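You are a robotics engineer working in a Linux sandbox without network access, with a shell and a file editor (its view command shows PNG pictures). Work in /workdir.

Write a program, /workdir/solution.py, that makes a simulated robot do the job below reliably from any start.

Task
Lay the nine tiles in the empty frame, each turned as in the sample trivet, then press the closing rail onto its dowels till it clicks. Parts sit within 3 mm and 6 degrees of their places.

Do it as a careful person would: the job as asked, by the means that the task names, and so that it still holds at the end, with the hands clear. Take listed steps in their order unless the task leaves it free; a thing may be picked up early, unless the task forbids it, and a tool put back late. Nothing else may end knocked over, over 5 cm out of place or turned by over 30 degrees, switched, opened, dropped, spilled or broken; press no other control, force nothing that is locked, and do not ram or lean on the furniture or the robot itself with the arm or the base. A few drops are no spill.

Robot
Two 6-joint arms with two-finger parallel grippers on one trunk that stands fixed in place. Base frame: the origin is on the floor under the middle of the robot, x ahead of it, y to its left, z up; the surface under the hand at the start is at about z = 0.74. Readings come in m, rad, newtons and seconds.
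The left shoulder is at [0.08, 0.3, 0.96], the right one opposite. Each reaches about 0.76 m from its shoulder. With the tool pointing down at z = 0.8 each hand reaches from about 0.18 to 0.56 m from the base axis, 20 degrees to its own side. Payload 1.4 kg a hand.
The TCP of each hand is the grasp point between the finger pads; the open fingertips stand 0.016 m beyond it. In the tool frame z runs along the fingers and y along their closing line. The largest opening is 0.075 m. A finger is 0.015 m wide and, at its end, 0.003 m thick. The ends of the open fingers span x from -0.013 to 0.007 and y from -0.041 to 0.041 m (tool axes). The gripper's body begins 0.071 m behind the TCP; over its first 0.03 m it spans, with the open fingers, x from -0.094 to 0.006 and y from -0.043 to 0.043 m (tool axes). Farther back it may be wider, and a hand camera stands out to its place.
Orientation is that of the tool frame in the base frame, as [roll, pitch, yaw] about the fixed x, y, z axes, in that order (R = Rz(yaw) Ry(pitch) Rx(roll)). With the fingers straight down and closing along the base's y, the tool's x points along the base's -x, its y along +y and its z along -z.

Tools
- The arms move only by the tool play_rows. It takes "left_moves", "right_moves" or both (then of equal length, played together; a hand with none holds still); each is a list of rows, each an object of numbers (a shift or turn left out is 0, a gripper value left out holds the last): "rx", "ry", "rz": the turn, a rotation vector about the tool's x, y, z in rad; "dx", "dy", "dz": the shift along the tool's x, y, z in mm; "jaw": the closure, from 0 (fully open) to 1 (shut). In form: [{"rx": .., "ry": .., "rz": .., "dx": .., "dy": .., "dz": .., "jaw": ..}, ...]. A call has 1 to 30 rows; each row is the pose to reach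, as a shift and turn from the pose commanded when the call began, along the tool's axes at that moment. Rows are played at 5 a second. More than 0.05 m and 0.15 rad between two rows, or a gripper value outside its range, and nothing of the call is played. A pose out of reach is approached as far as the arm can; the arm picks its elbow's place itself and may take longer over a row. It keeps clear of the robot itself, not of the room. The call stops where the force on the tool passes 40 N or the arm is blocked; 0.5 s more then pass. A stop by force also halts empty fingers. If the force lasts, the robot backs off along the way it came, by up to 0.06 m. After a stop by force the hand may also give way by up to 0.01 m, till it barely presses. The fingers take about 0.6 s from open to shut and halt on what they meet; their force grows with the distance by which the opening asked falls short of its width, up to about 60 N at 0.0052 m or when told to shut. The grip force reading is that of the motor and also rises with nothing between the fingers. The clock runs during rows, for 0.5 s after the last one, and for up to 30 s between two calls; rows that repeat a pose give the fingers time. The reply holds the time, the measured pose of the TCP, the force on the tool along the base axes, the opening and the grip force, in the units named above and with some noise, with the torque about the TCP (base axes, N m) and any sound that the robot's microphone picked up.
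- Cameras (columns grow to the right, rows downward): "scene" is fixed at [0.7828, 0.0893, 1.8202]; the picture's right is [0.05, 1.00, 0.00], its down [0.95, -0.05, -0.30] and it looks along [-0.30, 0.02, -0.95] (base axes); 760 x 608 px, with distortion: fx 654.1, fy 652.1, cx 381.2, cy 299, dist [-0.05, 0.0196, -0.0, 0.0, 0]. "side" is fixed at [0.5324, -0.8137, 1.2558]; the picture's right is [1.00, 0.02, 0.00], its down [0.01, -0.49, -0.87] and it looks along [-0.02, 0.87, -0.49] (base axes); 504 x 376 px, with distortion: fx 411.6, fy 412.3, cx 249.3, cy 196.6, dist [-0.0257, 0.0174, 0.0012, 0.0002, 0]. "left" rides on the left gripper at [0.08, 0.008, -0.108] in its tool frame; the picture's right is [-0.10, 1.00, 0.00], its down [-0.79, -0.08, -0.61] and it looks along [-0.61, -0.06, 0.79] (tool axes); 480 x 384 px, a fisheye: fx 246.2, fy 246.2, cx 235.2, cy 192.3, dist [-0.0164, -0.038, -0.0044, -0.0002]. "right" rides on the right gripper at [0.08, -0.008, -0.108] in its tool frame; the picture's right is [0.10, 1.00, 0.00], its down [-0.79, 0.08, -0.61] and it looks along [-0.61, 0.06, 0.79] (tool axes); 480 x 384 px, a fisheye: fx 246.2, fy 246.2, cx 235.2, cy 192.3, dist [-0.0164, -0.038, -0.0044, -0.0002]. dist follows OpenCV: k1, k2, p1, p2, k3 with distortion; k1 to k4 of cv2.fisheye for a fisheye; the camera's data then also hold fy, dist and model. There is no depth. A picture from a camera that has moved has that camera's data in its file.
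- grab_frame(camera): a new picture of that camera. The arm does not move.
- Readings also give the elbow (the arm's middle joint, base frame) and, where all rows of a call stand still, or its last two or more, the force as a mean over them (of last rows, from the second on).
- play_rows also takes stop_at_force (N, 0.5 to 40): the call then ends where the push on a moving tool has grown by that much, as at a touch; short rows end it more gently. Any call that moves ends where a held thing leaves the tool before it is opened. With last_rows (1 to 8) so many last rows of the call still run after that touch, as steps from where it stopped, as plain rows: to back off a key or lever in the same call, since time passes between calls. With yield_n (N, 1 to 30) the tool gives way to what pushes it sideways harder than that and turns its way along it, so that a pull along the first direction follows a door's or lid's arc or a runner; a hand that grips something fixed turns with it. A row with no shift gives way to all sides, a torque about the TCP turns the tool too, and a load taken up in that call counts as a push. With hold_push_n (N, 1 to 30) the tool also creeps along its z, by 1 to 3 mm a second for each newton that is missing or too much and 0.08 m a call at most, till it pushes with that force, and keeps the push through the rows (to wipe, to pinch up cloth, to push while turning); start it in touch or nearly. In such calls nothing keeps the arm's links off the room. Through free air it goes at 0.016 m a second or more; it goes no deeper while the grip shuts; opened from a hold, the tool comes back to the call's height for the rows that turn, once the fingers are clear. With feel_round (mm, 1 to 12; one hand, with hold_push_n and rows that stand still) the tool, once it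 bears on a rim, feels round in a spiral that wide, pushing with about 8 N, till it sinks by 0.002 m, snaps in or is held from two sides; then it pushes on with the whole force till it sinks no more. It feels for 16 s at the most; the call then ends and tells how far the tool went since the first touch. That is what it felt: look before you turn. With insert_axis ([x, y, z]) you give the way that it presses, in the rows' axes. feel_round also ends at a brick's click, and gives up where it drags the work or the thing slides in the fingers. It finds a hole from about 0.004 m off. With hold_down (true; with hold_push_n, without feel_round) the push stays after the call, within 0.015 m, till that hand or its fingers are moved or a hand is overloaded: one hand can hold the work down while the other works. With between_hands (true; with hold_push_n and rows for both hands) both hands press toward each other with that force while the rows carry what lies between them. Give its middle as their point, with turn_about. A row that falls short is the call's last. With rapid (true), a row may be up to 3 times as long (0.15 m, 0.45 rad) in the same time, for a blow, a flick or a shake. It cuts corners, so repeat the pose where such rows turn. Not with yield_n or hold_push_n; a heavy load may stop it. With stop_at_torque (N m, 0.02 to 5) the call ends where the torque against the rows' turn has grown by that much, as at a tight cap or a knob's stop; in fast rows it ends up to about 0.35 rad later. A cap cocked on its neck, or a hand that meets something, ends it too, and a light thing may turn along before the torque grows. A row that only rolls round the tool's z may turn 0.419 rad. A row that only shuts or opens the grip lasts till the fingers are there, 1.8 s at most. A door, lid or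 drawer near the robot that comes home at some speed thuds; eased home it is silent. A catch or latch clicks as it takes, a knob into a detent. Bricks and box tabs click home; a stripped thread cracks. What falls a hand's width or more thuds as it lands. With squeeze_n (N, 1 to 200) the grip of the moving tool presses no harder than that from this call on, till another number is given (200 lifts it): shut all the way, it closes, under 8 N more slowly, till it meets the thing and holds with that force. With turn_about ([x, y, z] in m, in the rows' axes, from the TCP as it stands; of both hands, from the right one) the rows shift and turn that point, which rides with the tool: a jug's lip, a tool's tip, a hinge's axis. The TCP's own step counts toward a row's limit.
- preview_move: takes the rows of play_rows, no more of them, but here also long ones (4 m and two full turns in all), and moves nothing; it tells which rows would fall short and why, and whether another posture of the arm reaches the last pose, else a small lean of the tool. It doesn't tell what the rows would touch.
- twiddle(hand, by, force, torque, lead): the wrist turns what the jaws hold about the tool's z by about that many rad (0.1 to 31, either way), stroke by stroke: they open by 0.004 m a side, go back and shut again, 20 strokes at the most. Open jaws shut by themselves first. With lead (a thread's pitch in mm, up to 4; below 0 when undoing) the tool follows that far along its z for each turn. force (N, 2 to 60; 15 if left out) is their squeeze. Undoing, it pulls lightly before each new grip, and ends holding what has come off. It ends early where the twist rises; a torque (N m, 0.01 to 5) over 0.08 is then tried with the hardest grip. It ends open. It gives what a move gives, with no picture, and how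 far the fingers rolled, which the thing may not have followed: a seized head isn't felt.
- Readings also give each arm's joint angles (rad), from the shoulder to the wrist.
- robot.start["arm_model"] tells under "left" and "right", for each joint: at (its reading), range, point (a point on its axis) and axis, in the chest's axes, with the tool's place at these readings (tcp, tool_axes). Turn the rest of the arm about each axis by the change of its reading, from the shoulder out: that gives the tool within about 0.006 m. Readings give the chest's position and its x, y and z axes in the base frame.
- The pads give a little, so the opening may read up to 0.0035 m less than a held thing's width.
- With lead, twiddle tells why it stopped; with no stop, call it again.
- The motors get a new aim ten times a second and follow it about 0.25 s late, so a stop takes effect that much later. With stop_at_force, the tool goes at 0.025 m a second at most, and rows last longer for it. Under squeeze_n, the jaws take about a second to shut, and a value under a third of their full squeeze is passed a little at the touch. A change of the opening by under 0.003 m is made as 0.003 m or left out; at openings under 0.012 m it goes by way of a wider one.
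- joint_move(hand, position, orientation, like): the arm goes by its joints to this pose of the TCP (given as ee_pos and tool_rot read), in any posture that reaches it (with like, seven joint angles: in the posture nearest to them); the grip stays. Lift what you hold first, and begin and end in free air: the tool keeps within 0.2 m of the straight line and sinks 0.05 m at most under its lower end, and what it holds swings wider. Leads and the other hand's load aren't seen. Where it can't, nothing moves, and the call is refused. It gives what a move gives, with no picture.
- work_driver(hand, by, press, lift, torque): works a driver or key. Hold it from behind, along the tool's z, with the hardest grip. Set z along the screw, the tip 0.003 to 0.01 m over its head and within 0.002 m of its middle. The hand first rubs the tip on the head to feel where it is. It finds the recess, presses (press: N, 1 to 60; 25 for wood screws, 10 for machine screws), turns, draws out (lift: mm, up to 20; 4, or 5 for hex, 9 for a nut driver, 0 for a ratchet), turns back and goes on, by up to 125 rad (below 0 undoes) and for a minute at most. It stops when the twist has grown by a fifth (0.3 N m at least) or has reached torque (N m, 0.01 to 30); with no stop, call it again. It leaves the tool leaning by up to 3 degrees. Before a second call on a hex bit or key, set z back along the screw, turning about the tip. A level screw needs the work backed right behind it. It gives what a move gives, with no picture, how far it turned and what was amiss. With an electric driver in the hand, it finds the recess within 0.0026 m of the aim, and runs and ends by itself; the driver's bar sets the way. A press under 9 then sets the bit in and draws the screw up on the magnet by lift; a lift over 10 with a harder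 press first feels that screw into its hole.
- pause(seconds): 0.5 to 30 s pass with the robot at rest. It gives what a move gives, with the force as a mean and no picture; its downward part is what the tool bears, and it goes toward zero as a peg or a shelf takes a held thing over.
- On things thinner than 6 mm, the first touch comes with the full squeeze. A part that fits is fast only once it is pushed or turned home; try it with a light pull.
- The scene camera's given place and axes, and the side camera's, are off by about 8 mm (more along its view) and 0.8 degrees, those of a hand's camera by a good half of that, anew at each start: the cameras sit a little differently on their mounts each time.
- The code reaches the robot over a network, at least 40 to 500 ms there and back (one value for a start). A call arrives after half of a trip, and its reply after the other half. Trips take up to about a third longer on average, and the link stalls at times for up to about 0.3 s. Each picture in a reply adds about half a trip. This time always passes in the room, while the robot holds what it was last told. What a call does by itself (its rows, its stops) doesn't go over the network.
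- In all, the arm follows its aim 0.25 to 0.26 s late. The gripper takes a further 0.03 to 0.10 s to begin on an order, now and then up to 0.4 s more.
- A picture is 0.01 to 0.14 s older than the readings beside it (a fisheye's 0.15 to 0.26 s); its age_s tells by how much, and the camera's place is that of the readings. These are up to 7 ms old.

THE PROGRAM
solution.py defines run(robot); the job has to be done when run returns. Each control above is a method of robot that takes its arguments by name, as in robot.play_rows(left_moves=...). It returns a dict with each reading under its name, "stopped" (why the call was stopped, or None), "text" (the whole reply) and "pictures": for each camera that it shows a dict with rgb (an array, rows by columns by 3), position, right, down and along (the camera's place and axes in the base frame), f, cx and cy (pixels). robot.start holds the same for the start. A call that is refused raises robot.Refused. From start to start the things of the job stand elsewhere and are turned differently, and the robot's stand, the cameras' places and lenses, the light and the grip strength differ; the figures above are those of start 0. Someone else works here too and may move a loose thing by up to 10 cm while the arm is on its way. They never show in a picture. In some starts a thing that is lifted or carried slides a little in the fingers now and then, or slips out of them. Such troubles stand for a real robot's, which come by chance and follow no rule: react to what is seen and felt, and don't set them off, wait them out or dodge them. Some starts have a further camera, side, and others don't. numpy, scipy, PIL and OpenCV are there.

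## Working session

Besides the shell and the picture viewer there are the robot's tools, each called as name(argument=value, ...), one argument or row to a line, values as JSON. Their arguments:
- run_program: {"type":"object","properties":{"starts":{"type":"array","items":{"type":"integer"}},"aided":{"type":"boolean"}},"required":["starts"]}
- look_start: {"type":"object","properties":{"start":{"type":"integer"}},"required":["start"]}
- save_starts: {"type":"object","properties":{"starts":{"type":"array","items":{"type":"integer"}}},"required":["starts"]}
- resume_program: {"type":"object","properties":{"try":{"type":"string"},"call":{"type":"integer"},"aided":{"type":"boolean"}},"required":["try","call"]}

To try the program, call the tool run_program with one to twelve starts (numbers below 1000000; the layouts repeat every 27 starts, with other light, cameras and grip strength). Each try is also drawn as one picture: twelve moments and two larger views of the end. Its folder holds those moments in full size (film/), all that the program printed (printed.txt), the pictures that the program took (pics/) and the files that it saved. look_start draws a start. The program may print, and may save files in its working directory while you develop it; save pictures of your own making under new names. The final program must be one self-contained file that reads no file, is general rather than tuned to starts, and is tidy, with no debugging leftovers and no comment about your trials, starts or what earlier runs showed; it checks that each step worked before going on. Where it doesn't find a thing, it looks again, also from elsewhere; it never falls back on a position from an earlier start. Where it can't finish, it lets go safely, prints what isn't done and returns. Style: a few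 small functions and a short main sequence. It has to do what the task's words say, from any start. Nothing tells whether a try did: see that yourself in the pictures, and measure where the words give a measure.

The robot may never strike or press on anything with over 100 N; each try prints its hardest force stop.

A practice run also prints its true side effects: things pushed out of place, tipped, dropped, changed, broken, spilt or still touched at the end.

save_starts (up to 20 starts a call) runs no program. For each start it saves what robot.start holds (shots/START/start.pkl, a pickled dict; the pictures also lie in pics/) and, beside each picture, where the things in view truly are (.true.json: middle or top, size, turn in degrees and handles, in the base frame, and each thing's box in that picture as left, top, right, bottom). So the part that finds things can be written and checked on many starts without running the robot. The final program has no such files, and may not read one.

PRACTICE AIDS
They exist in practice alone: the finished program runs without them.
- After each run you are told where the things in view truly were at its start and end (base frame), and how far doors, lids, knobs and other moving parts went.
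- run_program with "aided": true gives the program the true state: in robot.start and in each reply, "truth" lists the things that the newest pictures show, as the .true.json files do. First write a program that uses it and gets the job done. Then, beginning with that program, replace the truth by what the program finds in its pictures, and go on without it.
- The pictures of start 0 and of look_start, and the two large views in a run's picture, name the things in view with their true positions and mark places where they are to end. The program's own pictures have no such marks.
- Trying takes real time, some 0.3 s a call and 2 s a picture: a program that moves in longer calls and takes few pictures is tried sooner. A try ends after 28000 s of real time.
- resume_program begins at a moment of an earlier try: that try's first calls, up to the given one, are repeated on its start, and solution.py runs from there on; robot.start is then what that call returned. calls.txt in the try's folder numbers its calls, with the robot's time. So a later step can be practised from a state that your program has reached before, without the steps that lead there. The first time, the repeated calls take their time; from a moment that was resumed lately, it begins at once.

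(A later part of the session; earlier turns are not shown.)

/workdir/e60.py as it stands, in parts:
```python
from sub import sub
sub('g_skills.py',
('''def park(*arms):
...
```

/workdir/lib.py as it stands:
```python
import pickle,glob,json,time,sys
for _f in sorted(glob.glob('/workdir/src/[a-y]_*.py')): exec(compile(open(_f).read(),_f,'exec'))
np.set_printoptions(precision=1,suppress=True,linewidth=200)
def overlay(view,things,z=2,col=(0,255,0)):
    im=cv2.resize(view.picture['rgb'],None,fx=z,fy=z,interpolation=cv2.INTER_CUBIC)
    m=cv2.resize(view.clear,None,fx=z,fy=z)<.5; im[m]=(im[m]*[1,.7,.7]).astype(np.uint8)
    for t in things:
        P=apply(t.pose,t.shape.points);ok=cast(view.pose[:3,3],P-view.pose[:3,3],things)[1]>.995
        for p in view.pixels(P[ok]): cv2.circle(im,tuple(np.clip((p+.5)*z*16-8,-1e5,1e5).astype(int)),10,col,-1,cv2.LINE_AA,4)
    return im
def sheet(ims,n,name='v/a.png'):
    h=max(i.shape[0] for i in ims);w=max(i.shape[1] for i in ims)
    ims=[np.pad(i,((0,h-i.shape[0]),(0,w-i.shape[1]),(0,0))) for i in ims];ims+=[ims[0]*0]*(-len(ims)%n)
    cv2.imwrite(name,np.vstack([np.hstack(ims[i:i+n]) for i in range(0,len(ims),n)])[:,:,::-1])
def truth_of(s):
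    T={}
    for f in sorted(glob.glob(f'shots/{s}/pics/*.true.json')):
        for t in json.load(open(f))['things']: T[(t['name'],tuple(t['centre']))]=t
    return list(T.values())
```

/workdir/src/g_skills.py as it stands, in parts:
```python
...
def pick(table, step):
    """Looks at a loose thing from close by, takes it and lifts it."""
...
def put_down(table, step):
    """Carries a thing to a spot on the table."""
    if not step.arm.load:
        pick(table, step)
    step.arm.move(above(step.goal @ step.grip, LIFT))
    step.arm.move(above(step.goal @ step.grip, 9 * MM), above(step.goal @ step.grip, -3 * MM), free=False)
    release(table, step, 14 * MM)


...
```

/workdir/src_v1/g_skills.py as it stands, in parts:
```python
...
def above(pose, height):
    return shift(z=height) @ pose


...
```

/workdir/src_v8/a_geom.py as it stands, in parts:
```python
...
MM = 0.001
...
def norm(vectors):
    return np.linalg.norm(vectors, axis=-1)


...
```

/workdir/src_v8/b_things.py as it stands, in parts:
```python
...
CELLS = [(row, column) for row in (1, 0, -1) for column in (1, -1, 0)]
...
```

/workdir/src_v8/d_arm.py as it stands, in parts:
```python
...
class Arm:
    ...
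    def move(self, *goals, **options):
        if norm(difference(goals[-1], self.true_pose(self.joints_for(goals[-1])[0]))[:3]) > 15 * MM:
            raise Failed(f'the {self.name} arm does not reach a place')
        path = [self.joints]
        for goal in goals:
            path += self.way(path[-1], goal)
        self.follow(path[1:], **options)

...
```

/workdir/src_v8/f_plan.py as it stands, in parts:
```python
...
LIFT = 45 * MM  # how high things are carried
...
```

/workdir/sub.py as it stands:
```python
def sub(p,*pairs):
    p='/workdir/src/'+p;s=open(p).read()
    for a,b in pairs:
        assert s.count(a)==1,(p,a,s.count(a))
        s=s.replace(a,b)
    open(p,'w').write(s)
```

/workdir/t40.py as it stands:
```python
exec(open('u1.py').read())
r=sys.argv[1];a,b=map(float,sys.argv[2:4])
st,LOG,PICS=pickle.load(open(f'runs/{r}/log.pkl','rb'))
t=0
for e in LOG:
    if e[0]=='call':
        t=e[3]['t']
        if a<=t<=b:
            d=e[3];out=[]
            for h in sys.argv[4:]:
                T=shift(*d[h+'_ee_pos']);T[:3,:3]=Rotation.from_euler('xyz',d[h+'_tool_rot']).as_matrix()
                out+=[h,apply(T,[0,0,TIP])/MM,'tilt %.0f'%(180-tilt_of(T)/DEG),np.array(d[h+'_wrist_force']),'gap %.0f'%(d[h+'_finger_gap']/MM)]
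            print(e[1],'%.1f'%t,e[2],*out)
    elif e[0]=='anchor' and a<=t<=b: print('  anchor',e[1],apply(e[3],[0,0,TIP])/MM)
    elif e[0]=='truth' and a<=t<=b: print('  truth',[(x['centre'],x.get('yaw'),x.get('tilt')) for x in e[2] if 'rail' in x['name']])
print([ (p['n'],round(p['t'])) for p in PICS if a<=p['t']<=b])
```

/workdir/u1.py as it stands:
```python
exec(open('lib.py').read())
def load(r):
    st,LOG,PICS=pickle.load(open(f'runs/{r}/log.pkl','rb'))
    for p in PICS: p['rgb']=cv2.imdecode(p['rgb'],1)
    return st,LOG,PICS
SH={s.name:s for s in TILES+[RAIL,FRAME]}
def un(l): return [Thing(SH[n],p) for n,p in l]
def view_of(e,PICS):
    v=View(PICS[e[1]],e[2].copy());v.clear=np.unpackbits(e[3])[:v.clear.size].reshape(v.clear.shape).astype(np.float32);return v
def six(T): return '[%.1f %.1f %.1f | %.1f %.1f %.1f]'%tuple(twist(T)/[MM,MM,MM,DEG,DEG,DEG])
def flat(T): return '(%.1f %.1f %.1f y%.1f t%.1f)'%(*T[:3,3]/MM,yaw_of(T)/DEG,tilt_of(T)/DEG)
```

```bash
cd /workdir && python3 t40.py 031_start125 880 975 right | cut -c1-160; cat > t51.py <<'EOF'
exec(open('u1.py').read())
import sys
st,LOG,PICS=pickle.load(open(f'runs/{sys.argv[1]}/log.pkl','rb'))
for e in LOG:
    if e[0]=='call' and float(sys.argv[2])<=e[3]['t']<=float(sys.argv[3]): print(e[1],e[3]['t'],e[3][sys.argv[4]+'_joint angles'])
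EOF
python3 t51.py 031_start125 940 975 right; grep -n -B6 -A6 "did not get down" runs/031_start125/printed.txt | cut -c1-200; grep -n -B6 -A6 "does not reach" runs/031_start128/printed.txt | cut -c1-200; sed -n '555,560p' runs/031_start125/calls.txt | cut -c1-1500
```

```text
523 881.0 play_rows right [ 658.  -332.7  767.5] tilt 32 [ 6.3 -1.8 -0.5] gap 41
524 882.2 play_rows right [ 654.4 -333.8  771.9] tilt 31 [-11.5   2.2  -0.1] gap 41
525 883.4 play_rows right [ 656.9 -334.1  765.9] tilt 31 [-3.9  0.  -0.1] gap 41
526 884.6 play_rows right [ 655.  -333.5  765.6] tilt 31 [ 3.4 -1.3 -0.3] gap 41
527 886.0 play_rows right [ 658.4 -334.4  753. ] tilt 32 [ 9.4 -2.3  3.9] gap 41
528 887.2 play_rows right [ 656.1 -333.9  761.2] tilt 32 [-9.   0.9 -0.4] gap 41
529 888.5 play_rows right [ 657.7 -334.1  754.1] tilt 32 [ 8.3 -2.5  1.1] gap 41
530 889.7 play_rows right [ 656.  -334.1  757.9] tilt 32 [-6.4  1.2  0. ] gap 41
531 891.0 play_rows right [ 657.8 -334.9  754.2] tilt 32 [ 7.  -0.9  0.3] gap 41
532 892.2 play_rows right [ 655.3 -333.6  756.8] tilt 32 [-3.3  0.7 -0.5] gap 41
533 893.5 play_rows right [ 661.  -334.1  759.6] tilt 32 [0.9 0.5 0.5] gap 41
534 894.7 play_rows right [ 660.9 -334.1  759.7] tilt 32 [-0.4  0.1 -0.4] gap 49
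535 901.4 play_rows right [ 238.9 -474.7  957.7] tilt 6 [0.4 0.9 0.8] gap 49
536 902.4 play_rows right [ 238.4 -474.4  957.4] tilt 6 [-0.7  1.1  0.8] gap 49
537 903.2 joint_move right [ 238.6 -474.3  957.6] tilt 6 [ 0.6 -0.1  0. ] gap 49
538 904.0 joint_move right [ 238.6 -474.3  957.6] tilt 6 [ 0.4 -0.1 -0.1] gap 49
540 911.7 play_rows right [ 238.6 -474.3  957.6] tilt 6 [-0.4  0.1 -0.2] gap 49
  anchor left [354.1  10.7 811.2]
542 921.4 play_rows right [ 238.6 -474.3  957.5] tilt 6 [-0.2  0.8  0.2] gap 49
543 922.8 play_rows right [ 238.6 -474.3  957.5] tilt 6 [-0.3  0.  -0.5] gap 75
544 929.0 play_rows right [ 635.2 -359.2  790. ] tilt 31 [ 4.7 -1.6  0.3] gap 75
  anchor right [ 625.  -336.4  781.7]
546 930.6 play_rows right [ 640.6 -358.5  772.8] tilt 32 [-8.1  2.5  0.2] gap 75
  anchor right [ 630.8 -334.   765.1]
548 933.4 play_rows right [ 642.3 -357.8  773.2] tilt 32 [-1.7  1.2  1.3] gap 41
549 935.0 play_rows right [ 634.8 -356.9  767.6] tilt 32 [ 7.  -1.7 -1.4] gap 41
550 936.4 play_rows right [ 634.9 -357.3  756.3] tilt 32 [ 1.1 -0.5  2.1] gap 41
551 937.7 play_rows right [ 634.4 -358.3  755.7] tilt 30 [ 1.6 -1.3 -0.6] gap 41
552 938.9 play_rows right [ 635.2 -356.4  753. ] tilt 32 [ 5.2 -0.7 -0.3] gap 41
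553 940.1 play_rows right [ 634.7 -356.3  753.5] tilt 33 [ 5.4 -0.8 -0.1] gap 41
554 942.5 play_rows right [ 633.5 -356.4  754.4] tilt 33 [-4.5  1.7 -0.4] gap 16
555 944.3 play_rows right [ 629.3 -354.6  796.6] tilt 33 [ 0.3  0.4 -1.6] gap 16
557 950.5 play_rows right [269.9 -65.8 800.7] tilt 34 [ 4.5  2.2 -1.8] gap 16
558 952.6 play_rows right [268.1 -66.2 754.1] tilt 34 [-0.1 -0.6  1.4] gap 16
559 954.6 play_rows right [265.7 -68.6 802.8] tilt 34 [ 0.6 -0.9 -2.5] gap 16
560 956.0 play_rows right [266.1 -67.5 794.1] tilt 33 [-0.1 -0.6  0.8] gap 16
561 958.3 play_rows right [268.8 -63.2 753.4] tilt 34 [-1.2 -2.7 12. ] gap 16
562 959.7 play_rows right [273.1 -62.4 754.3] tilt 35 [ 0.1 -3.4 10.6] gap 31
563 961.7 play_rows right [273.8 -63.  802.5] tilt 35 [ 0.3  0.  -2.8] gap 31
564 963.1 play_rows right [273.6 -63.4 803. ] tilt 35 [ 0.2  0.1 -2.5] gap 39
565 969.8 play_rows right [ 233.9 -473.7  952.1] tilt 5 [ 1.3  0.6 -1.3] gap 39
566 970.6 joint_move right [ 233.9 -473.6  951.9] tilt 5 [-0.5  0.6  0.5] gap 39
567 971.4 joint_move right [ 233.9 -473.6  951.9] tilt 5 [ 0.8 -0.6  0. ] gap 39
[(152, 904), (153, 912), (154, 929), (155, 931), (156, 944), (157, 971)]
553 940.1 [-0.178, 1.169, 0.0, 0.899, 0.712, 1.112, -1.033]
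554 942.5 [-0.182, 1.166, 0.0, 0.902, 0.717, 1.107, -1.033]
555 944.3 [-0.178, 1.101, 0.0, 0.853, 0.84, 1.108, -1.026]
557 950.5 [0.717, 0.105, 0.0, 2.508, 0.052, 1.19, -0.785]
558 952.6 [0.717, 0.291, 0.0, 2.555, -0.168, 1.185, -0.787]
559 954.6 [0.716, 0.089, 0.0, 2.506, 0.087, 1.185, -0.789]
560 956.0 [0.723, 0.124, 0.0, 2.512, 0.049, 1.192, -0.787]
561 958.3 [0.723, 0.3, 0.0, 2.553, -0.185, 1.19, -0.773]
562 959.7 [0.719, 0.302, 0.0, 2.553, -0.201, 1.194, -0.778]
563 961.7 [0.719, 0.103, 0.0, 2.508, 0.031, 1.199, -0.777]
564 963.1 [0.719, 0.099, 0.0, 2.508, 0.037, 1.201, -0.775]
565 969.8 [-0.665, -0.058, 0.0, 1.922, 1.194, 1.58, -0.684]
566 970.6 [-0.665, -0.058, 0.0, 1.923, 1.194, 1.58, -0.684]
567 971.4 [-0.665, -0.058, 0.0, 1.923, 1.192, 1.58, -0.684]
458-  854    tile (-48.8 51.4 11.0 y89.8 t0.0) (-49.5 -51.2 11.0 y179.9 t0.0) (-50.2 -0.8 11.0 y90.5 t0.0) tips [-128.     0.    63.2]
459-  854 MAP frame (483.6 10.6 750.0 y-0.2 t0.0) missing [0, 0, 0, 0] call 512
460-  854 STEP put_down right rail (665.1 -282.4 751.0 y51.9 t0.0) lean 30 -> None (260.0 0.0 751.0 y90.1 t0.0)
461-  872     p150 rail ag 0.88 [-0.8 -12.0 -2.8 | -0.6 1.4 0.2]
462-  874     p151 rail ag 0.82 [1.0 -4.6 -0.4 | -0.3 -0.3 0.1]
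463-  876    gap asked 41.0 got 41.0 F 0.0
464:Trying again: the fingers did not get down beside the rail.
465-  895    gap asked 49.0 got 49.1 F 0.1
466-  904 STATE at call 538
467-  912     p153 frame ag 0.92 [-0.3 -0.1 0.2 | -0.0 -0.0 -0.0]
468-  912     p153 blue tile ag 0.88 [-0.5 2.3 1.9 | 0.9 0.9 -0.1]
469-  912     p153 blue tile ag 0.98 [-0.3 0.1 -0.2 | -0.2 -0.1 0.1]
470-  912     p153 yellow tile ag 0.96 [-0.1 -1.3 -1.1 | -0.9 0.4 -0.3]
415-  817 STEP set_rail right rail (563.9 -184.9 751.0 y86.3 t0.0) lean 0 -> None (-85.0 0.0 11.0 y-90.0 t0.0)
416-  836     p149 rail ag 0.83 [3.2 5.3 -5.7 | -0.8 -3.5 -0.6]
417-  838     p150 rail ag 0.89 [-0.5 -0.8 1.8 | -0.5 -0.9 0.1]
418-  842    gap asked 41.0 got 42.0 F 0.0
419-  850     p151 rail ag 0.68 [0.5 -0.1 0.5 | -0.3 1.1 -0.1]
420-  850    grip (-0.4 0.1 -6.5 y-154.9 t178.8) gap 16.2 F 27.8
421:Trying again: the right arm does not reach a place.
422-  864    gap asked 39.2 got 39.3 F 0.1
423-  875 STATE at call 458
424-  883     p153 frame ag 0.95 [-0.7 -0.5 0.0 | 0.2 -0.0 -0.1]
425-  883     p153 blue tile ag 0.98 [0.3 -1.3 -1.4 | -0.9 0.7 0.0]
426-  883     p153 blue tile ag 0.98 [-1.3 0.3 -1.4 | -0.5 0.9 -0.4]
427-  883     p153 yellow tile ag 0.94 [0.1 -0.4 -0.4 | 0.1 0.1 -0.3]
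555 944.3 s play_rows
556 944.4 s grab_frame
557 950.5 s play_rows
558 952.6 s play_rows
559 954.6 s play_rows
560 956.0 s play_rows
```

```bash
cd /workdir && cat > t52.py <<'EOF'
exec(open('u1.py').read())
import glob
allv=[]
for f in sorted(glob.glob('runs/03[01]_*/log.pkl')+glob.glob('runs/023_*/log.pkl')):
    st,LOG,PICS=pickle.load(open(f,'rb'))
    m=[e for e in LOG if e[0]=='map'][-1]
    things,easel,laid=pickle.loads(m[2])
    d={c:(p[:2,3]/MM-51*np.array(c)) for c,(n,p) in laid.items()}
    w=max(d,key=lambda c:np.linalg.norm(d[c]))
    allv.append([d[c] for c in CELLS])
    print(f.split('/')[1],w,d[w].round(1),'%.2f'%np.linalg.norm(d[w]))
a=np.array(allv)
for i,c in enumerate(CELLS): print(c,a[:,i].mean(0).round(2),a[:,i].std(0).round(2),np.linalg.norm(a[:,i],axis=1).max().round(2))
EOF
python3 t52.py; ls runs/025_start100/pics | head -5; python3 - <<'EOF'
import pickle
st,LOG,PICS=pickle.load(open('/workdir/runs/025_start100/log.pkl','rb'))
t=[e for e in LOG if e[0]=='truth'][-1]
print(t[2][:3])
EOF
```

```text
023_start100 (-1, 1) [2.4 0.3] 2.43
023_start101 (-1, 0) [2.4 0.8] 2.55
023_start102 (-1, -1) [ 2.1 -0.3] 2.10
023_start103 (-1, 1) [2.  0.5] 2.10
023_start105 (-1, 1) [2.3 0.2] 2.28
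023_start107 (-1, 1) [2.2 0.2] 2.17
023_start84 (-1, -1) [ 2.2 -0.6] 2.29
023_start86 (-1, -1) [ 1.9 -0.4] 1.92
023_start87 (-1, 0) [1.8 1.1] 2.07
023_start91 (-1, 0) [1.1 0.9] 1.42
023_start94 (-1, -1) [ 2.3 -0.5] 2.34
023_start98 (-1, -1) [ 2.3 -0.3] 2.31
030_start108 (-1, 0) [ 1.8 -0.8] 2.00
030_start109 (-1, 1) [2.3 0.3] 2.35
030_start110 (-1, -1) [ 2.  -0.6] 2.10
030_start111 (-1, 0) [ 1.8 -1.4] 2.24
030_start112 (-1, -1) [ 2.1 -0.4] 2.10
030_start113 (-1, -1) [ 2.2 -0.3] 2.18
030_start114 (-1, -1) [ 2.1 -0.7] 2.25
030_start115 (-1, 1) [2.  0.3] 2.06
030_start116 (-1, -1) [ 2.2 -0.3] 2.25
030_start117 (-1, 1) [2.2 0.3] 2.22
030_start118 (-1, -1) [ 2.2 -0.6] 2.30
030_start119 (1, 0) [-0.7 -1.6] 1.72
031_start120 (-1, -1) [ 2.4 -0.5] 2.41
031_start121 (-1, -1) [ 2.2 -0.3] 2.26
031_start122 (-1, 1) [2.3 0.3] 2.28
031_start123 (-1, 1) [1.4 0.4] 1.51
031_start124 (-1, 1) [1.7 0.2] 1.68
031_start125 (-1, 1) [2.2 0.5] 2.22
031_start126 (-1, -1) [ 1.9 -0.3] 1.95
031_start127 (-1, -1) [ 2.3 -0.4] 2.34
031_start128 (-1, 1) [2.2 0.5] 2.30
031_start129 (-1, 0) [1.8 0.6] 1.85
031_start130 (-1, 1) [2.1 0.2] 2.07
031_start131 (-1, 1) [2.3 0.1] 2.34
(1, 1) [-0.6  0.1] [0.3 0.1] 1.19
(1, -1) [-0.5 -0.4] [0.2 0.1] 0.93
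(1, 0) [-0.6 -0.2] [0.2 0.8] 1.72
(0, 1) [0.7 0.1] [0.3 0.1] 1.33
(0, -1) [ 0.6 -0.3] [0.3 0.1] 1.08
(0, 0) [ 0.7 -0.2] [0.2 0.8] 1.85
(-1, 1) [1.8 0.3] [0.5 0.1] 2.43
(-1, -1) [ 1.8 -0.4] [0.4 0.1] 2.41
(-1, 0) [ 1.3 -0.2] [0.4 0.8] 2.55
000_left.json
000_left.png
000_right.json
000_right.png
000_scene.json
[{'name': 'green tile', 'centre': [0.532, -0.05, 0.756], 'size': [0.05, 0.05, 0.011], 'yaw': 0.0, 'tilt': 0, 'foot_top_z': [0.751, 0.762]}, {'name': 'yellow tile', 'centre': [0.482, -0.049, 0.756], 'size': [0.05, 0.05, 0.011], 'yaw': 90.0, 'tilt': 0, 'foot_top_z': [0.751, 0.762]}, {'name': 'blue tile', 'centre': [0.482, -0.101, 0.756], 'size': [0.05, 0.05, 0.011], 'yaw': -180.0, 'tilt': 0, 'foot_top_z': [0.751, 0.762]}]
```

```bash
cd /workdir && rm -rf src_v9 && cp -r src src_v9 && cat > e61.py <<'EOF'
from sub import sub
sub('g_skills.py',
('''    """Carries a thing to a spot on the table."""
    if not step.arm.load:
        pick(table, step)
    step.arm.move(above(step.goal @ step.grip, LIFT))
    step.arm.move(above(step.goal @ step.grip, 9 * MM), above(step.goal @ step.grip, -3 * MM), free=False)
''','''    """Carries a thing to a spot on the table, and halts just over it so as to touch down slowly."""
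    if not step.arm.load:
        pick(table, step)
    for height in MM * np.array([45, 10, -3]):
        step.arm.move(above(step.goal @ step.grip, height), free=height > 0)
'''.replace('MM * np.array([45, 10, -3])','(LIFT, 10 * MM, -3 * MM)')))
EOF
python3 e61.py && diff -r src src_v9; ./build.sh final_try.py && python3 - <<'EOF'
import ast,re,collections
s=open('/workdir/final_try.py').read()
t=ast.parse(s)
names=collections.Counter(re.findall(r'[A-Za-z_]\w*',s))
defs=[]
for n in ast.walk(t):
    if isinstance(n,(ast.FunctionDef,ast.ClassDef)): defs.append(n.name)
    if isinstance(n,ast.Name) and isinstance(n.ctx,ast.Store): defs.append(n.id)
    if isinstance(n,ast.Attribute) and isinstance(n.ctx,ast.Store): defs.append(n.attr)
    if isinstance(n,ast.arg): defs.append(n.arg)
    if isinstance(n,ast.alias): defs.append(n.asname or n.name)
print('used once:',sorted({d for d in defs if names[d]<2}))
for f in ast.walk(t):
    if isinstance(f,ast.FunctionDef):
        loads={n.id for n in ast.walk(f) if isinstance(n,ast.Name) and isinstance(n.ctx,ast.Load)}
        st={n.id for n in ast.walk(f) if isinstance(n,ast.Name) and isinstance(n.ctx,ast.Store)}|{a.arg for a in f.args.args}
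        u=st-loads-{'_','self'}
        if u: print(f.name,'unused',u)
L=sorted(((f.end_lineno-f.lineno+1,f.name) for f in ast.walk(t) if isinstance(f,ast.FunctionDef)),reverse=True)
print(len(L),L[:8],len(s.split('\n')))
print([i+1 for i,l in enumerate(s.split('\n')) if len(l)>120 or l!=l.rstrip()])
lines=s.split('\n')
for i,l in enumerate(lines):
    if l.startswith('# -----'): print(i+1,repr(lines[i-3][:30]),repr(lines[i-2][:30]),repr(lines[i-1]),l[60:],repr(lines[i+1]))
print([l for l in lines if re.search(r'\bopen\(|pickle|truth|aided|print\(',l)])
EOF
```

```text
diff -r src/g_skills.py src_v9/g_skills.py
237c237
<     """Carries a thing to a spot on the table, and halts just over it so as to touch down slowly."""
---
>     """Carries a thing to a spot on the table."""
240,241c240,241
<     for height in (LIFT, 10 * MM, -3 * MM):
<         step.arm.move(above(step.goal @ step.grip, height), free=height > 0)
---
>     step.arm.move(above(step.goal @ step.grip, LIFT))
>     step.arm.move(above(step.goal @ step.grip, 9 * MM), above(step.goal @ step.grip, -3 * MM), free=False)
used once: ['run']
166 [(34, 'push_home'), (33, 'find_edges'), (25, 'likeness'), (21, 'take_in'), (20, 'rest_on_tiles'), (19, 'set_rail'), (19, 'pick'), (19, 'fit')] 1710
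[]
25 '    """A step did not work."""' '' '' ------ poses (4 x 4 matrices) ''
104 '    return (corners[:-1, None]' '' '' ------ the things and their looks ''
212 '        return Thing(self.shap' '' '' ------ seeing ''
470 '    """The thing\'s pose in the' '    return best_of(fits(view, ' '' ------ the arms ''
738 '            self.play([self.ai' '' '' ------ what lies where ''
916 '    return redness[4] > max(re' '' '' ------ planning ''
1160 '        options = [option for ' '    return min(options, key=la' '' ------ looking with a hand ''
1321 '        table.disturbed = Fals' '' '' ------ moving things ''
1589 "    raise Failed('the rail doe" '' '' ------ the job ''
["        print(f'Trying again: {mishap}.')", "        print(f'Stopping: {reason}.')", "        print(f'Not done: the rail is not seen to be home; {len(table.laid)} of the {len(CELLS)} tiles are laid.')"]
```

```bash
cd /workdir && echo >> src/c_vision.py && echo >> src/f_plan.py && ./build.sh solution.py && python3 -c "
import importlib.util
s=importlib.util.spec_from_file_location('s','solution.py');m=importlib.util.module_from_spec(s);import sys;sys.modules['s']=m;s.loader.exec_module(m);print(m.run)" && grep -n -B3 '^# -----' solution.py | grep -c '^[0-9]*-$'; tail -5 solution.py; wc -l solution.py; rm -f final_try.py; rm -rf src_final && cp -r src src_final; md5sum solution.py
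```

```text
<function run at 0x7fae9ea019e0>
18
        print(f'Stopping: {reason}.')
    for arm in arms:
        let_go(table, arm)
    if not table.closed:
        print(f'Not done: the rail is not seen to be home; {len(table.laid)} of the {len(CELLS)} tiles are laid.')
1711 solution.py
7e45da19adfa7797376739a86f66febb  solution.py
```

run_program(
  starts=[132,133,134,135,136,137,138,139,140,141,142,143],
  aided=false,
)

```text
start 132: the program ran to its end; ended at 979 s after 538 calls; force stops 0; side effects: none; picture: runs/032_start132/film.png
truly, at the start (base frame, m): green tile middle [0.517, 0.118, 0.745], turned -66.0 degrees; yellow tile middle [0.399, -0.314, 0.745], turned 166.0 degrees; blue tile middle [0.449, 0.273, 0.745], turned -43.0 degrees; yellow tile middle [0.66, -0.241, 0.745], turned -1.0 degrees; blue tile middle [0.611, -0.334, 0.745], turned 107.0 degrees; yellow tile middle [0.646, 0.175, 0.745], turned 108.0 degrees; blue tile middle [0.332, 0.13, 0.745], turned 1.0 degrees; yellow tile middle [0.548, 0.235, 0.745], turned -141.0 degrees; blue tile middle [0.436, 0.14, 0.745], turned -14.0 degrees; closing rail middle [0.498, -0.209, 0.745], turned -23.0 degrees; empty trivet frame middle [0.48, -0.05, 0.75], turned -90.0 degrees
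truly, at the end (base frame, m): green tile middle [0.489, -0.05, 0.756], turned -90.0 degrees; yellow tile middle [0.539, -0.049, 0.756], turned -90.0 degrees; blue tile middle [0.439, -0.101, 0.756], turned -180.0 degrees; yellow tile middle [0.489, 0.002, 0.756], turned 0.0 degrees; blue tile middle [0.439, 0.002, 0.756], turned 90.0 degrees; yellow tile middle [0.439, -0.05, 0.756], turned 90.0 degrees; blue tile middle [0.54, -0.1, 0.756], turned -90.0 degrees; yellow tile middle [0.489, -0.1, 0.756], turned -180.0 degrees; blue tile middle [0.539, 0.003, 0.756], turned 0.0 degrees; closing rail middle [0.403, -0.05, 0.757], turned 90.0 degrees
Trying again: the right arm stopped: stopped in row 5 (right hand): the held thing left the tool; the commanded pose is now the measured one.
Trying again: the fingers did not close on the rail.

start 133: the program ran to its end; ended at 963 s after 508 calls; force stops 0; side effects: none; picture: runs/032_start133/film.png
truly, at the start (base frame, m): green tile middle [0.647, 0.079, 0.745], turned 84.0 degrees; yellow tile middle [0.553, -0.192, 0.745], turned 16.0 degrees; blue tile middle [0.329, 0.252, 0.745], turned -26.0 degrees; yellow tile middle [0.719, -0.332, 0.745], turned 81.0 degrees; blue tile middle [0.553, -0.322, 0.745], turned -1.0 degrees; yellow tile middle [0.515, 0.236, 0.745], turned 93.0 degrees; blue tile middle [0.61, 0.177, 0.745], turned 14.0 degrees; yellow tile middle [0.54, 0.359, 0.745], turned -25.0 degrees; blue tile middle [0.307, -0.031, 0.745], turned -75.0 degrees; closing rail middle [0.383, -0.317, 0.745], turned 85.0 degrees; empty trivet frame middle [0.48, -0.05, 0.75], turned -90.0 degrees
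truly, at the end (base frame, m): green tile middle [0.481, -0.05, 0.756], turned 90.0 degrees; yellow tile middle [0.531, -0.05, 0.756], turned -90.0 degrees; blue tile middle [0.43, 0.001, 0.756], turned 90.0 degrees; yellow tile middle [0.43, -0.05, 0.756], turned 90.0 degrees; blue tile middle [0.531, -0.101, 0.756], turned -90.0 degrees; yellow tile middle [0.481, 0.001, 0.756], turned 0.0 degrees; blue tile middle [0.531, 0.001, 0.756], turned 0.0 degrees; yellow tile middle [0.481, -0.101, 0.756], turned -180.0 degrees; blue tile middle [0.43, -0.102, 0.756], turned -180.0 degrees; closing rail middle [0.395, -0.05, 0.757], turned 90.0 degrees

start 134: the program ran to its end; ended at 882 s after 553 calls; force stops 0; side effects: none; picture: runs/032_start134/film.png
truly, at the start (base frame, m): green tile middle [0.32, 0.078, 0.745], turned 177.0 degrees; yellow tile middle [0.554, -0.459, 0.745], turned 141.0 degrees; blue tile middle [0.517, -0.285, 0.745], turned 113.0 degrees; yellow tile middle [0.607, -0.303, 0.745], turned 15.0 degrees; blue tile middle [0.393, -0.461, 0.745], turned 150.0 degrees; yellow tile middle [0.498, 0.287, 0.745], turned 26.0 degrees; blue tile middle [0.485, 0.068, 0.745], turned 154.0 degrees; yellow tile middle [0.406, 0.276, 0.745], turned -79.0 degrees; blue tile middle [0.652, 0.075, 0.745], turned 175.0 degrees; closing rail middle [0.302, -0.317, 0.745], turned -105.0 degrees; empty trivet frame middle [0.48, -0.1, 0.75], turned -90.0 degrees
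truly, at the end (base frame, m): green tile middle [0.481, -0.1, 0.756], turned 90.0 degrees; yellow tile middle [0.481, -0.151, 0.756], turned 180.0 degrees; blue tile middle [0.43, -0.151, 0.756], turned 180.0 degrees; yellow tile middle [0.482, -0.048, 0.756], turned 0.0 degrees; blue tile middle [0.531, -0.151, 0.756], turned -90.0 degrees; yellow tile middle [0.431, -0.099, 0.756], turned 90.0 degrees; blue tile middle [0.532, -0.049, 0.756], turned 0.0 degrees; yellow tile middle [0.531, -0.101, 0.756], turned -90.0 degrees; blue tile middle [0.432, -0.048, 0.756], turned 90.0 degrees; closing rail middle [0.396, -0.099, 0.757], turned -90.0 degrees
Trying again: the right arm stopped: stopped in row 9 (right hand): the held thing left the tool; the commanded pose is now the measured one.

start 135: the program ran to its end; ended at 900 s after 542 calls; force stops 0; side effects: none; picture: runs/032_start135/film.png
truly, at the start (base frame, m): green tile middle [0.595, 0.2, 0.745], turned 62.0 degrees; yellow tile middle [0.4, -0.259, 0.745], turned 96.0 degrees; blue tile middle [0.496, 0.371, 0.745], turned 152.0 degrees; yellow tile middle [0.555, -0.345, 0.745], turned 155.0 degrees; blue tile middle [0.532, -0.124, 0.745], turned -177.0 degrees; yellow tile middle [0.701, 0.374, 0.745], turned 39.0 degrees; blue tile middle [0.467, 0.477, 0.745], turned 137.0 degrees; yellow tile middle [0.244, 0.308, 0.745], turned -162.0 degrees; blue tile middle [0.502, 0.237, 0.745], turned -29.0 degrees; closing rail middle [0.356, -0.124, 0.745], turned 150.0 degrees; empty trivet frame middle [0.48, 0.05, 0.75], turned -90.0 degrees
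truly, at the end (base frame, m): green tile middle [0.482, 0.051, 0.756], turned 90.0 degrees; yellow tile middle [0.532, 0.051, 0.756], turned -90.0 degrees; blue tile middle [0.431, -0.001, 0.756], turned 180.0 degrees; yellow tile middle [0.481, -0.001, 0.756], turned 180.0 degrees; blue tile middle [0.531, -0.001, 0.756], turned -90.0 degrees; yellow tile middle [0.482, 0.101, 0.756], turned 0.0 degrees; blue tile middle [0.431, 0.101, 0.756], turned 90.0 degrees; yellow tile middle [0.432, 0.051, 0.756], turned 90.0 degrees; blue tile middle [0.532, 0.101, 0.756], turned 0.0 degrees; closing rail middle [0.396, 0.05, 0.757], turned -90.0 degrees

start 136: the program ran to its end; ended at 1012 s after 537 calls; force stops 0; side effects: none; picture: runs/032_start136/film.png
truly, at the start (base frame, m): green tile middle [0.244, -0.068, 0.745], turned 156.0 degrees; yellow tile middle [0.632, -0.288, 0.745], turned 169.0 degrees; blue tile middle [0.47, 0.06, 0.745], turned -169.0 degrees; yellow tile middle [0.52, -0.419, 0.745], turned -115.0 degrees; blue tile middle [0.507, -0.311, 0.745], turned -123.0 degrees; yellow tile middle [0.633, -0.029, 0.745], turned -53.0 degrees; blue tile middle [0.622, 0.108, 0.745], turned 108.0 degrees; yellow tile middle [0.54, 0.188, 0.745], turned -130.0 degrees; blue tile middle [0.384, 0.242, 0.745], turned -179.0 degrees; closing rail middle [0.523, -0.544, 0.745], turned 139.0 degrees; empty trivet frame middle [0.48, -0.15, 0.75], turned -90.0 degrees; sample trivet middle [0.764, -0.15, 0.868], turned -90.0 degrees
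truly, at the end (base frame, m): green tile middle [0.482, -0.149, 0.756], turned -90.0 degrees; yellow tile middle [0.482, -0.201, 0.756], turned 180.0 degrees; blue tile middle [0.532, -0.099, 0.756], turned 0.0 degrees; yellow tile middle [0.482, -0.099, 0.756], turned 0.0 degrees; blue tile middle [0.532, -0.202, 0.756], turned -90.0 degrees; yellow tile middle [0.532, -0.151, 0.756], turned -90.0 degrees; blue tile middle [0.432, -0.099, 0.756], turned 90.0 degrees; yellow tile middle [0.432, -0.15, 0.756], turned 90.0 degrees; blue tile middle [0.432, -0.201, 0.756], turned 180.0 degrees; closing rail middle [0.396, -0.15, 0.757], turned -90.0 degrees

start 137: the program ran to its end; ended at 909 s after 476 calls; force stops 0; side effects: none; picture: runs/032_start137/film.png
truly, at the start (base frame, m): green tile middle [0.644, 0.102, 0.745], turned -78.0 degrees; yellow tile middle [0.568, -0.455, 0.745], turned -162.0 degrees; blue tile middle [0.423, 0.252, 0.745], turned 108.0 degrees; yellow tile middle [0.509, -0.211, 0.745], turned 170.0 degrees; blue tile middle [0.494, -0.35, 0.745], turned -109.0 degrees; yellow tile middle [0.425, 0.377, 0.745], turned 157.0 degrees; blue tile middle [0.252, 0.069, 0.745], turned -157.0 degrees; yellow tile middle [0.381, 0.135, 0.745], turned -58.0 degrees; blue tile middle [0.515, 0.295, 0.745], turned -61.0 degrees; closing rail middle [0.255, -0.209, 0.745], turned 134.0 degrees; empty trivet frame middle [0.48, -0.05, 0.75], turned -90.0 degrees
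truly, at the end (base frame, m): green tile middle [0.482, -0.051, 0.756], turned -90.0 degrees; yellow tile middle [0.481, 0.001, 0.756], turned 0.0 degrees; blue tile middle [0.431, -0.101, 0.756], turned 180.0 degrees; yellow tile middle [0.481, -0.101, 0.756], turned 180.0 degrees; blue tile middle [0.532, 0.001, 0.756], turned 0.0 degrees; yellow tile middle [0.432, -0.051, 0.756], turned 90.0 degrees; blue tile middle [0.431, 0.001, 0.756], turned 90.0 degrees; yellow tile middle [0.532, -0.05, 0.756], turned -90.0 degrees; blue tile middle [0.531, -0.101, 0.756], turned -90.0 degrees; closing rail middle [0.395, -0.05, 0.757], turned -90.0 degrees

start 138: the program ran to its end; ended at 836 s after 455 calls; force stops 0; side effects: none; picture: runs/032_start138/film.png
truly, at the start (base frame, m): green tile middle [0.348, 0.351, 0.745], turned -50.0 degrees; yellow tile middle [0.315, -0.195, 0.745], turned 127.0 degrees; blue tile middle [0.43, 0.101, 0.745], turned -22.0 degrees; yellow tile middle [0.446, -0.414, 0.745], turned 113.0 degrees; blue tile middle [0.667, -0.271, 0.745], turned -74.0 degrees; yellow tile middle [0.262, -0.054, 0.745], turned 92.0 degrees; blue tile middle [0.447, 0.304, 0.745], turned -157.0 degrees; yellow tile middle [0.31, 0.064, 0.745], turned -68.0 degrees; blue tile middle [0.519, 0.146, 0.745], turned 52.0 degrees; closing rail middle [0.465, -0.21, 0.745], turned 156.0 degrees; empty trivet frame middle [0.48, -0.05, 0.75], turned -90.0 degrees
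truly, at the end (base frame, m): green tile middle [0.482, -0.052, 0.756], turned -90.0 degrees; yellow tile middle [0.482, -0.102, 0.756], turned 180.0 degrees; blue tile middle [0.533, 0.0, 0.756], turned 0.0 degrees; yellow tile middle [0.432, -0.05, 0.756], turned 90.0 degrees; blue tile middle [0.532, -0.102, 0.756], turned -90.0 degrees; yellow tile middle [0.482, 0.001, 0.756], turned 0.0 degrees; blue tile middle [0.431, -0.101, 0.756], turned 180.0 degrees; yellow tile middle [0.532, -0.051, 0.756], turned -90.0 degrees; blue tile middle [0.432, 0.001, 0.756], turned 90.0 degrees; closing rail middle [0.396, -0.05, 0.757], turned -90.0 degrees

start 139: the program ran to its end; ended at 1037 s after 627 calls; force stops 0; side effects: none; picture: runs/032_start139/film.png
truly, at the start (base frame, m): green tile middle [0.491, 0.353, 0.745], turned -96.0 degrees; yellow tile middle [0.632, -0.176, 0.745], turned -105.0 degrees; blue tile middle [0.577, 0.329, 0.745], turned -153.0 degrees; yellow tile middle [0.65, -0.368, 0.745], turned -109.0 degrees; blue tile middle [0.514, -0.23, 0.745], turned 80.0 degrees; yellow tile middle [0.308, 0.162, 0.745], turned 110.0 degrees; blue tile middle [0.565, 0.117, 0.745], turned 172.0 degrees; yellow tile middle [0.292, 0.304, 0.745], turned 10.0 degrees; blue tile middle [0.438, 0.198, 0.745], turned 133.0 degrees; closing rail middle [0.361, -0.244, 0.745], turned 23.0 degrees; empty trivet frame middle [0.48, -0.05, 0.75], turned -90.0 degrees
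truly, at the end (base frame, m): green tile middle [0.482, -0.052, 0.756], turned -90.0 degrees; yellow tile middle [0.532, -0.052, 0.756], turned -90.0 degrees; blue tile middle [0.532, -0.102, 0.756], turned -90.0 degrees; yellow tile middle [0.432, -0.049, 0.756], turned 90.0 degrees; blue tile middle [0.532, 0.0, 0.756], turned 0.0 degrees; yellow tile middle [0.482, 0.001, 0.756], turned 0.0 degrees; blue tile middle [0.43, -0.102, 0.756], turned 180.0 degrees; yellow tile middle [0.481, -0.102, 0.756], turned 180.0 degrees; blue tile middle [0.431, 0.001, 0.756], turned 90.0 degrees; closing rail middle [0.396, -0.05, 0.757], turned 90.0 degrees

start 140: the program ran to its end; ended at 1358 s after 662 calls; force stops 0; side effects: none; picture: runs/032_start140/film.png
truly, at the start (base frame, m): green tile middle [0.427, 0.053, 0.745], turned -33.0 degrees; yellow tile middle [0.681, -0.244, 0.745], turned -164.0 degrees; blue tile middle [0.547, 0.166, 0.745], turned -4.0 degrees; yellow tile middle [0.694, -0.359, 0.745], turned 162.0 degrees; blue tile middle [0.564, -0.387, 0.745], turned 56.0 degrees; yellow tile middle [0.399, 0.305, 0.745], turned -172.0 degrees; blue tile middle [0.577, 0.292, 0.745], turned -7.0 degrees; yellow tile middle [0.319, 0.098, 0.745], turned -147.0 degrees; blue tile middle [0.586, 0.09, 0.745], turned -119.0 degrees; closing rail middle [0.379, -0.378, 0.745], turned 73.0 degrees
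truly, at the end (base frame, m): green tile middle [0.532, -0.1, 0.756], turned 0.0 degrees; yellow tile middle [0.531, -0.152, 0.756], turned 180.0 degrees; blue tile middle [0.582, -0.152, 0.756], turned -90.0 degrees; yellow tile middle [0.481, -0.1, 0.756], turned 89.0 degrees; blue tile middle [0.582, -0.049, 0.756], turned 0.0 degrees; yellow tile middle [0.532, -0.049, 0.756], turned 0.0 degrees; blue tile middle [0.482, -0.049, 0.756], turned 90.0 degrees; yellow tile middle [0.582, -0.101, 0.756], turned -90.0 degrees; blue tile middle [0.481, -0.151, 0.756], turned 180.0 degrees; closing rail middle [0.446, -0.1, 0.757], turned 90.0 degrees
Trying again: the left arm stopped: stopped in row 6 (left hand): the held thing left the tool; the commanded pose is now the measured one.
Trying again: the yellow tile does not lie where it was.
Trying again: the right arm stopped: stopped in row 5 (right hand): the held thing left the tool; the commanded pose is now the measured one.

start 141: the program ran to its end; ended at 881 s after 495 calls; force stops 0; side effects: none; picture: runs/032_start141/film.png
truly, at the start (base frame, m): green tile middle [0.435, 0.292, 0.745], turned -1.0 degrees; yellow tile middle [0.466, -0.404, 0.745], turned 6.0 degrees; blue tile middle [0.471, 0.165, 0.745], turned -167.0 degrees; yellow tile middle [0.295, -0.179, 0.745], turned 145.0 degrees; blue tile middle [0.633, -0.352, 0.745], turned -35.0 degrees; yellow tile middle [0.312, 0.042, 0.745], turned -54.0 degrees; blue tile middle [0.461, 0.094, 0.745], turned -177.0 degrees; yellow tile middle [0.269, 0.252, 0.745], turned 19.0 degrees; blue tile middle [0.631, 0.186, 0.745], turned -67.0 degrees; closing rail middle [0.471, -0.276, 0.745], turned -158.0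 degrees; empty trivet frame middle [0.48, -0.05, 0.75], turned -90.0 degrees; sample trivet middle [0.764, -0.05, 0.868], turned -90.0 degrees
truly, at the end (base frame, m): green tile middle [0.482, -0.049, 0.756], turned 0.0 degrees; yellow tile middle [0.481, 0.001, 0.756], turned 0.0 degrees; blue tile middle [0.431, -0.102, 0.756], turned -180.0 degrees; yellow tile middle [0.481, -0.101, 0.756], turned 180.0 degrees; blue tile middle [0.532, 0.001, 0.756], turned 0.0 degrees; yellow tile middle [0.532, -0.05, 0.756], turned -90.0 degrees; blue tile middle [0.532, -0.101, 0.756], turned -90.0 degrees; yellow tile middle [0.431, -0.049, 0.756], turned 90.0 degrees; blue tile middle [0.431, 0.001, 0.756], turned 90.0 degrees; closing rail middle [0.396, -0.05, 0.757], turned -90.0 degrees
Trying again: the blue tile does not lie where it was.

start 142: the program ran to its end; ended at 883 s after 518 calls; force stops 0; side effects: none; picture: runs/032_start142/film.png
truly, at the start (base frame, m): green tile middle [0.419, 0.018, 0.745], turned 94.0 degrees; yellow tile middle [0.6, -0.357, 0.745], turned 142.0 degrees; blue tile middle [0.368, 0.212, 0.745], turned -65.0 degrees; yellow tile middle [0.491, -0.535, 0.745], turned 36.0 degrees; blue tile middle [0.317, -0.165, 0.745], turned 68.0 degrees; yellow tile middle [0.374, 0.102, 0.745], turned -176.0 degrees; blue tile middle [0.581, -0.005, 0.745], turned 4.0 degrees; yellow tile middle [0.629, -0.086, 0.745], turned -7.0 degrees; blue tile middle [0.611, 0.14, 0.745], turned -175.0 degrees; closing rail middle [0.38, -0.297, 0.745], turned -18.0 degrees; empty trivet frame middle [0.48, -0.15, 0.75], turned -90.0 degrees
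truly, at the end (base frame, m): green tile middle [0.486, -0.151, 0.756], turned 91.0 degrees; yellow tile middle [0.536, -0.148, 0.756], turned -89.0 degrees; blue tile middle [0.536, -0.2, 0.756], turned -89.0 degrees; yellow tile middle [0.433, -0.151, 0.756], turned 91.0 degrees; blue tile middle [0.435, -0.201, 0.756], turned -179.0 degrees; yellow tile middle [0.486, -0.201, 0.756], turned -179.0 degrees; blue tile middle [0.535, -0.098, 0.756], turned 1.0 degrees; yellow tile middle [0.485, -0.098, 0.756], turned 1.0 degrees; blue tile middle [0.434, -0.099, 0.756], turned 91.0 degrees; closing rail middle [0.4, -0.151, 0.757], turned -89.0 degrees; empty trivet frame middle [0.485, -0.15, 0.75], turned -89.0 degrees

start 143: the program ran to its end; ended at 890 s after 485 calls; force stops 0; side effects: none; picture: runs/032_start143/film.png
truly, at the start (base frame, m): green tile middle [0.692, 0.211, 0.745], turned 176.0 degrees; yellow tile middle [0.606, -0.186, 0.745], turned 106.0 degrees; blue tile middle [0.451, 0.433, 0.745], turned 89.0 degrees; yellow tile middle [0.498, -0.337, 0.745], turned 11.0 degrees; blue tile middle [0.495, -0.158, 0.745], turned 146.0 degrees; yellow tile middle [0.249, 0.18, 0.745], turned -43.0 degrees; blue tile middle [0.51, 0.143, 0.745], turned 8.0 degrees; yellow tile middle [0.372, 0.177, 0.745], turned 108.0 degrees; blue tile middle [0.33, 0.325, 0.745], turned 48.0 degrees; closing rail middle [0.308, -0.23, 0.745], turned 144.0 degrees; empty trivet frame middle [0.48, 0.0, 0.75], turned -90.0 degrees
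truly, at the end (base frame, m): green tile middle [0.482, -0.001, 0.756], turned 180.0 degrees; yellow tile middle [0.432, -0.002, 0.756], turned 90.0 degrees; blue tile middle [0.431, -0.052, 0.756], turned 180.0 degrees; yellow tile middle [0.482, 0.051, 0.756], turned 0.0 degrees; blue tile middle [0.531, -0.052, 0.756], turned -90.0 degrees; yellow tile middle [0.481, -0.052, 0.756], turned 180.0 degrees; blue tile middle [0.532, 0.05, 0.756], turned 0.0 degrees; yellow tile middle [0.532, -0.002, 0.756], turned -90.0 degrees; blue tile middle [0.431, 0.051, 0.756], turned 90.0 degrees; closing rail middle [0.395, 0.0, 0.757], turned -90.0 degrees
```

View /workdir/runs/032_start132/film.png

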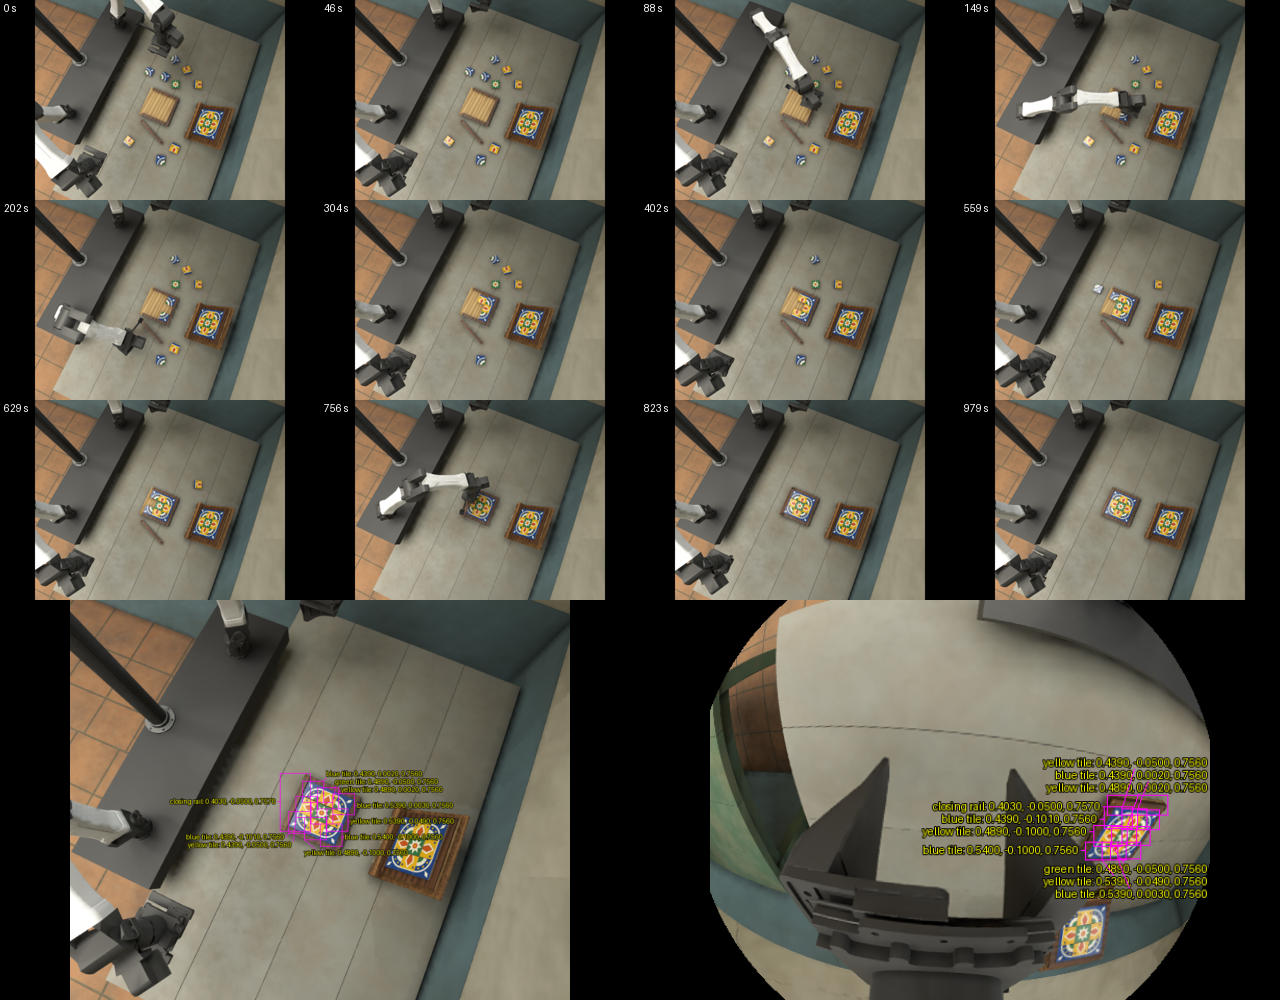

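```bash
cd /workdir; ls runs/032_start132 runs/032_start132/film; ls runs/032_start132/pics | wc -l; ls runs/032_start132/pics | tail -12; ls runs/032_start142/pics | wc -l; tail -5 runs/032_start132/calls.txt; cat runs/032_start132/pics/$(ls runs/032_start132/pics | grep json | tail -1)
```

```text
runs/032_start132:
calls.txt
film
film.png
pics
printed.txt
solution.py

runs/032_start132/film:
00_0s.png
01_46s.png
02_88s.png
03_149s.png
04_202s.png
05_304s.png
06_402s.png
07_559s.png
08_629s.png
09_756s.png
10_823s.png
11_979s.png
330
563_right.json
563_right.png
565_right.json
565_right.png
568_right.json
568_right.png
570_right.json
570_right.png
575_right.json
575_right.png
580_right.json
580_right.png
306
534 969.2 s play_rows
535 976.0 s play_rows
536 976.9 s joint_move
537 978.2 s play_rows
538 979.0 s joint_move
{"position": [0.3172, -0.0524, 0.9157], "right": [-0.083, 0.9943, 0.0662], "down": [0.7529, 0.0191, 0.6579], "along": [0.6529, 0.1044, -0.7502], "f": 246.2, "cx": 235.2, "cy": 192.3, "fy": 246.2, "dist": [-0.0164, -0.038, -0.0044, -0.0002], "model": "fisheye", "age_s": 0.238}
```

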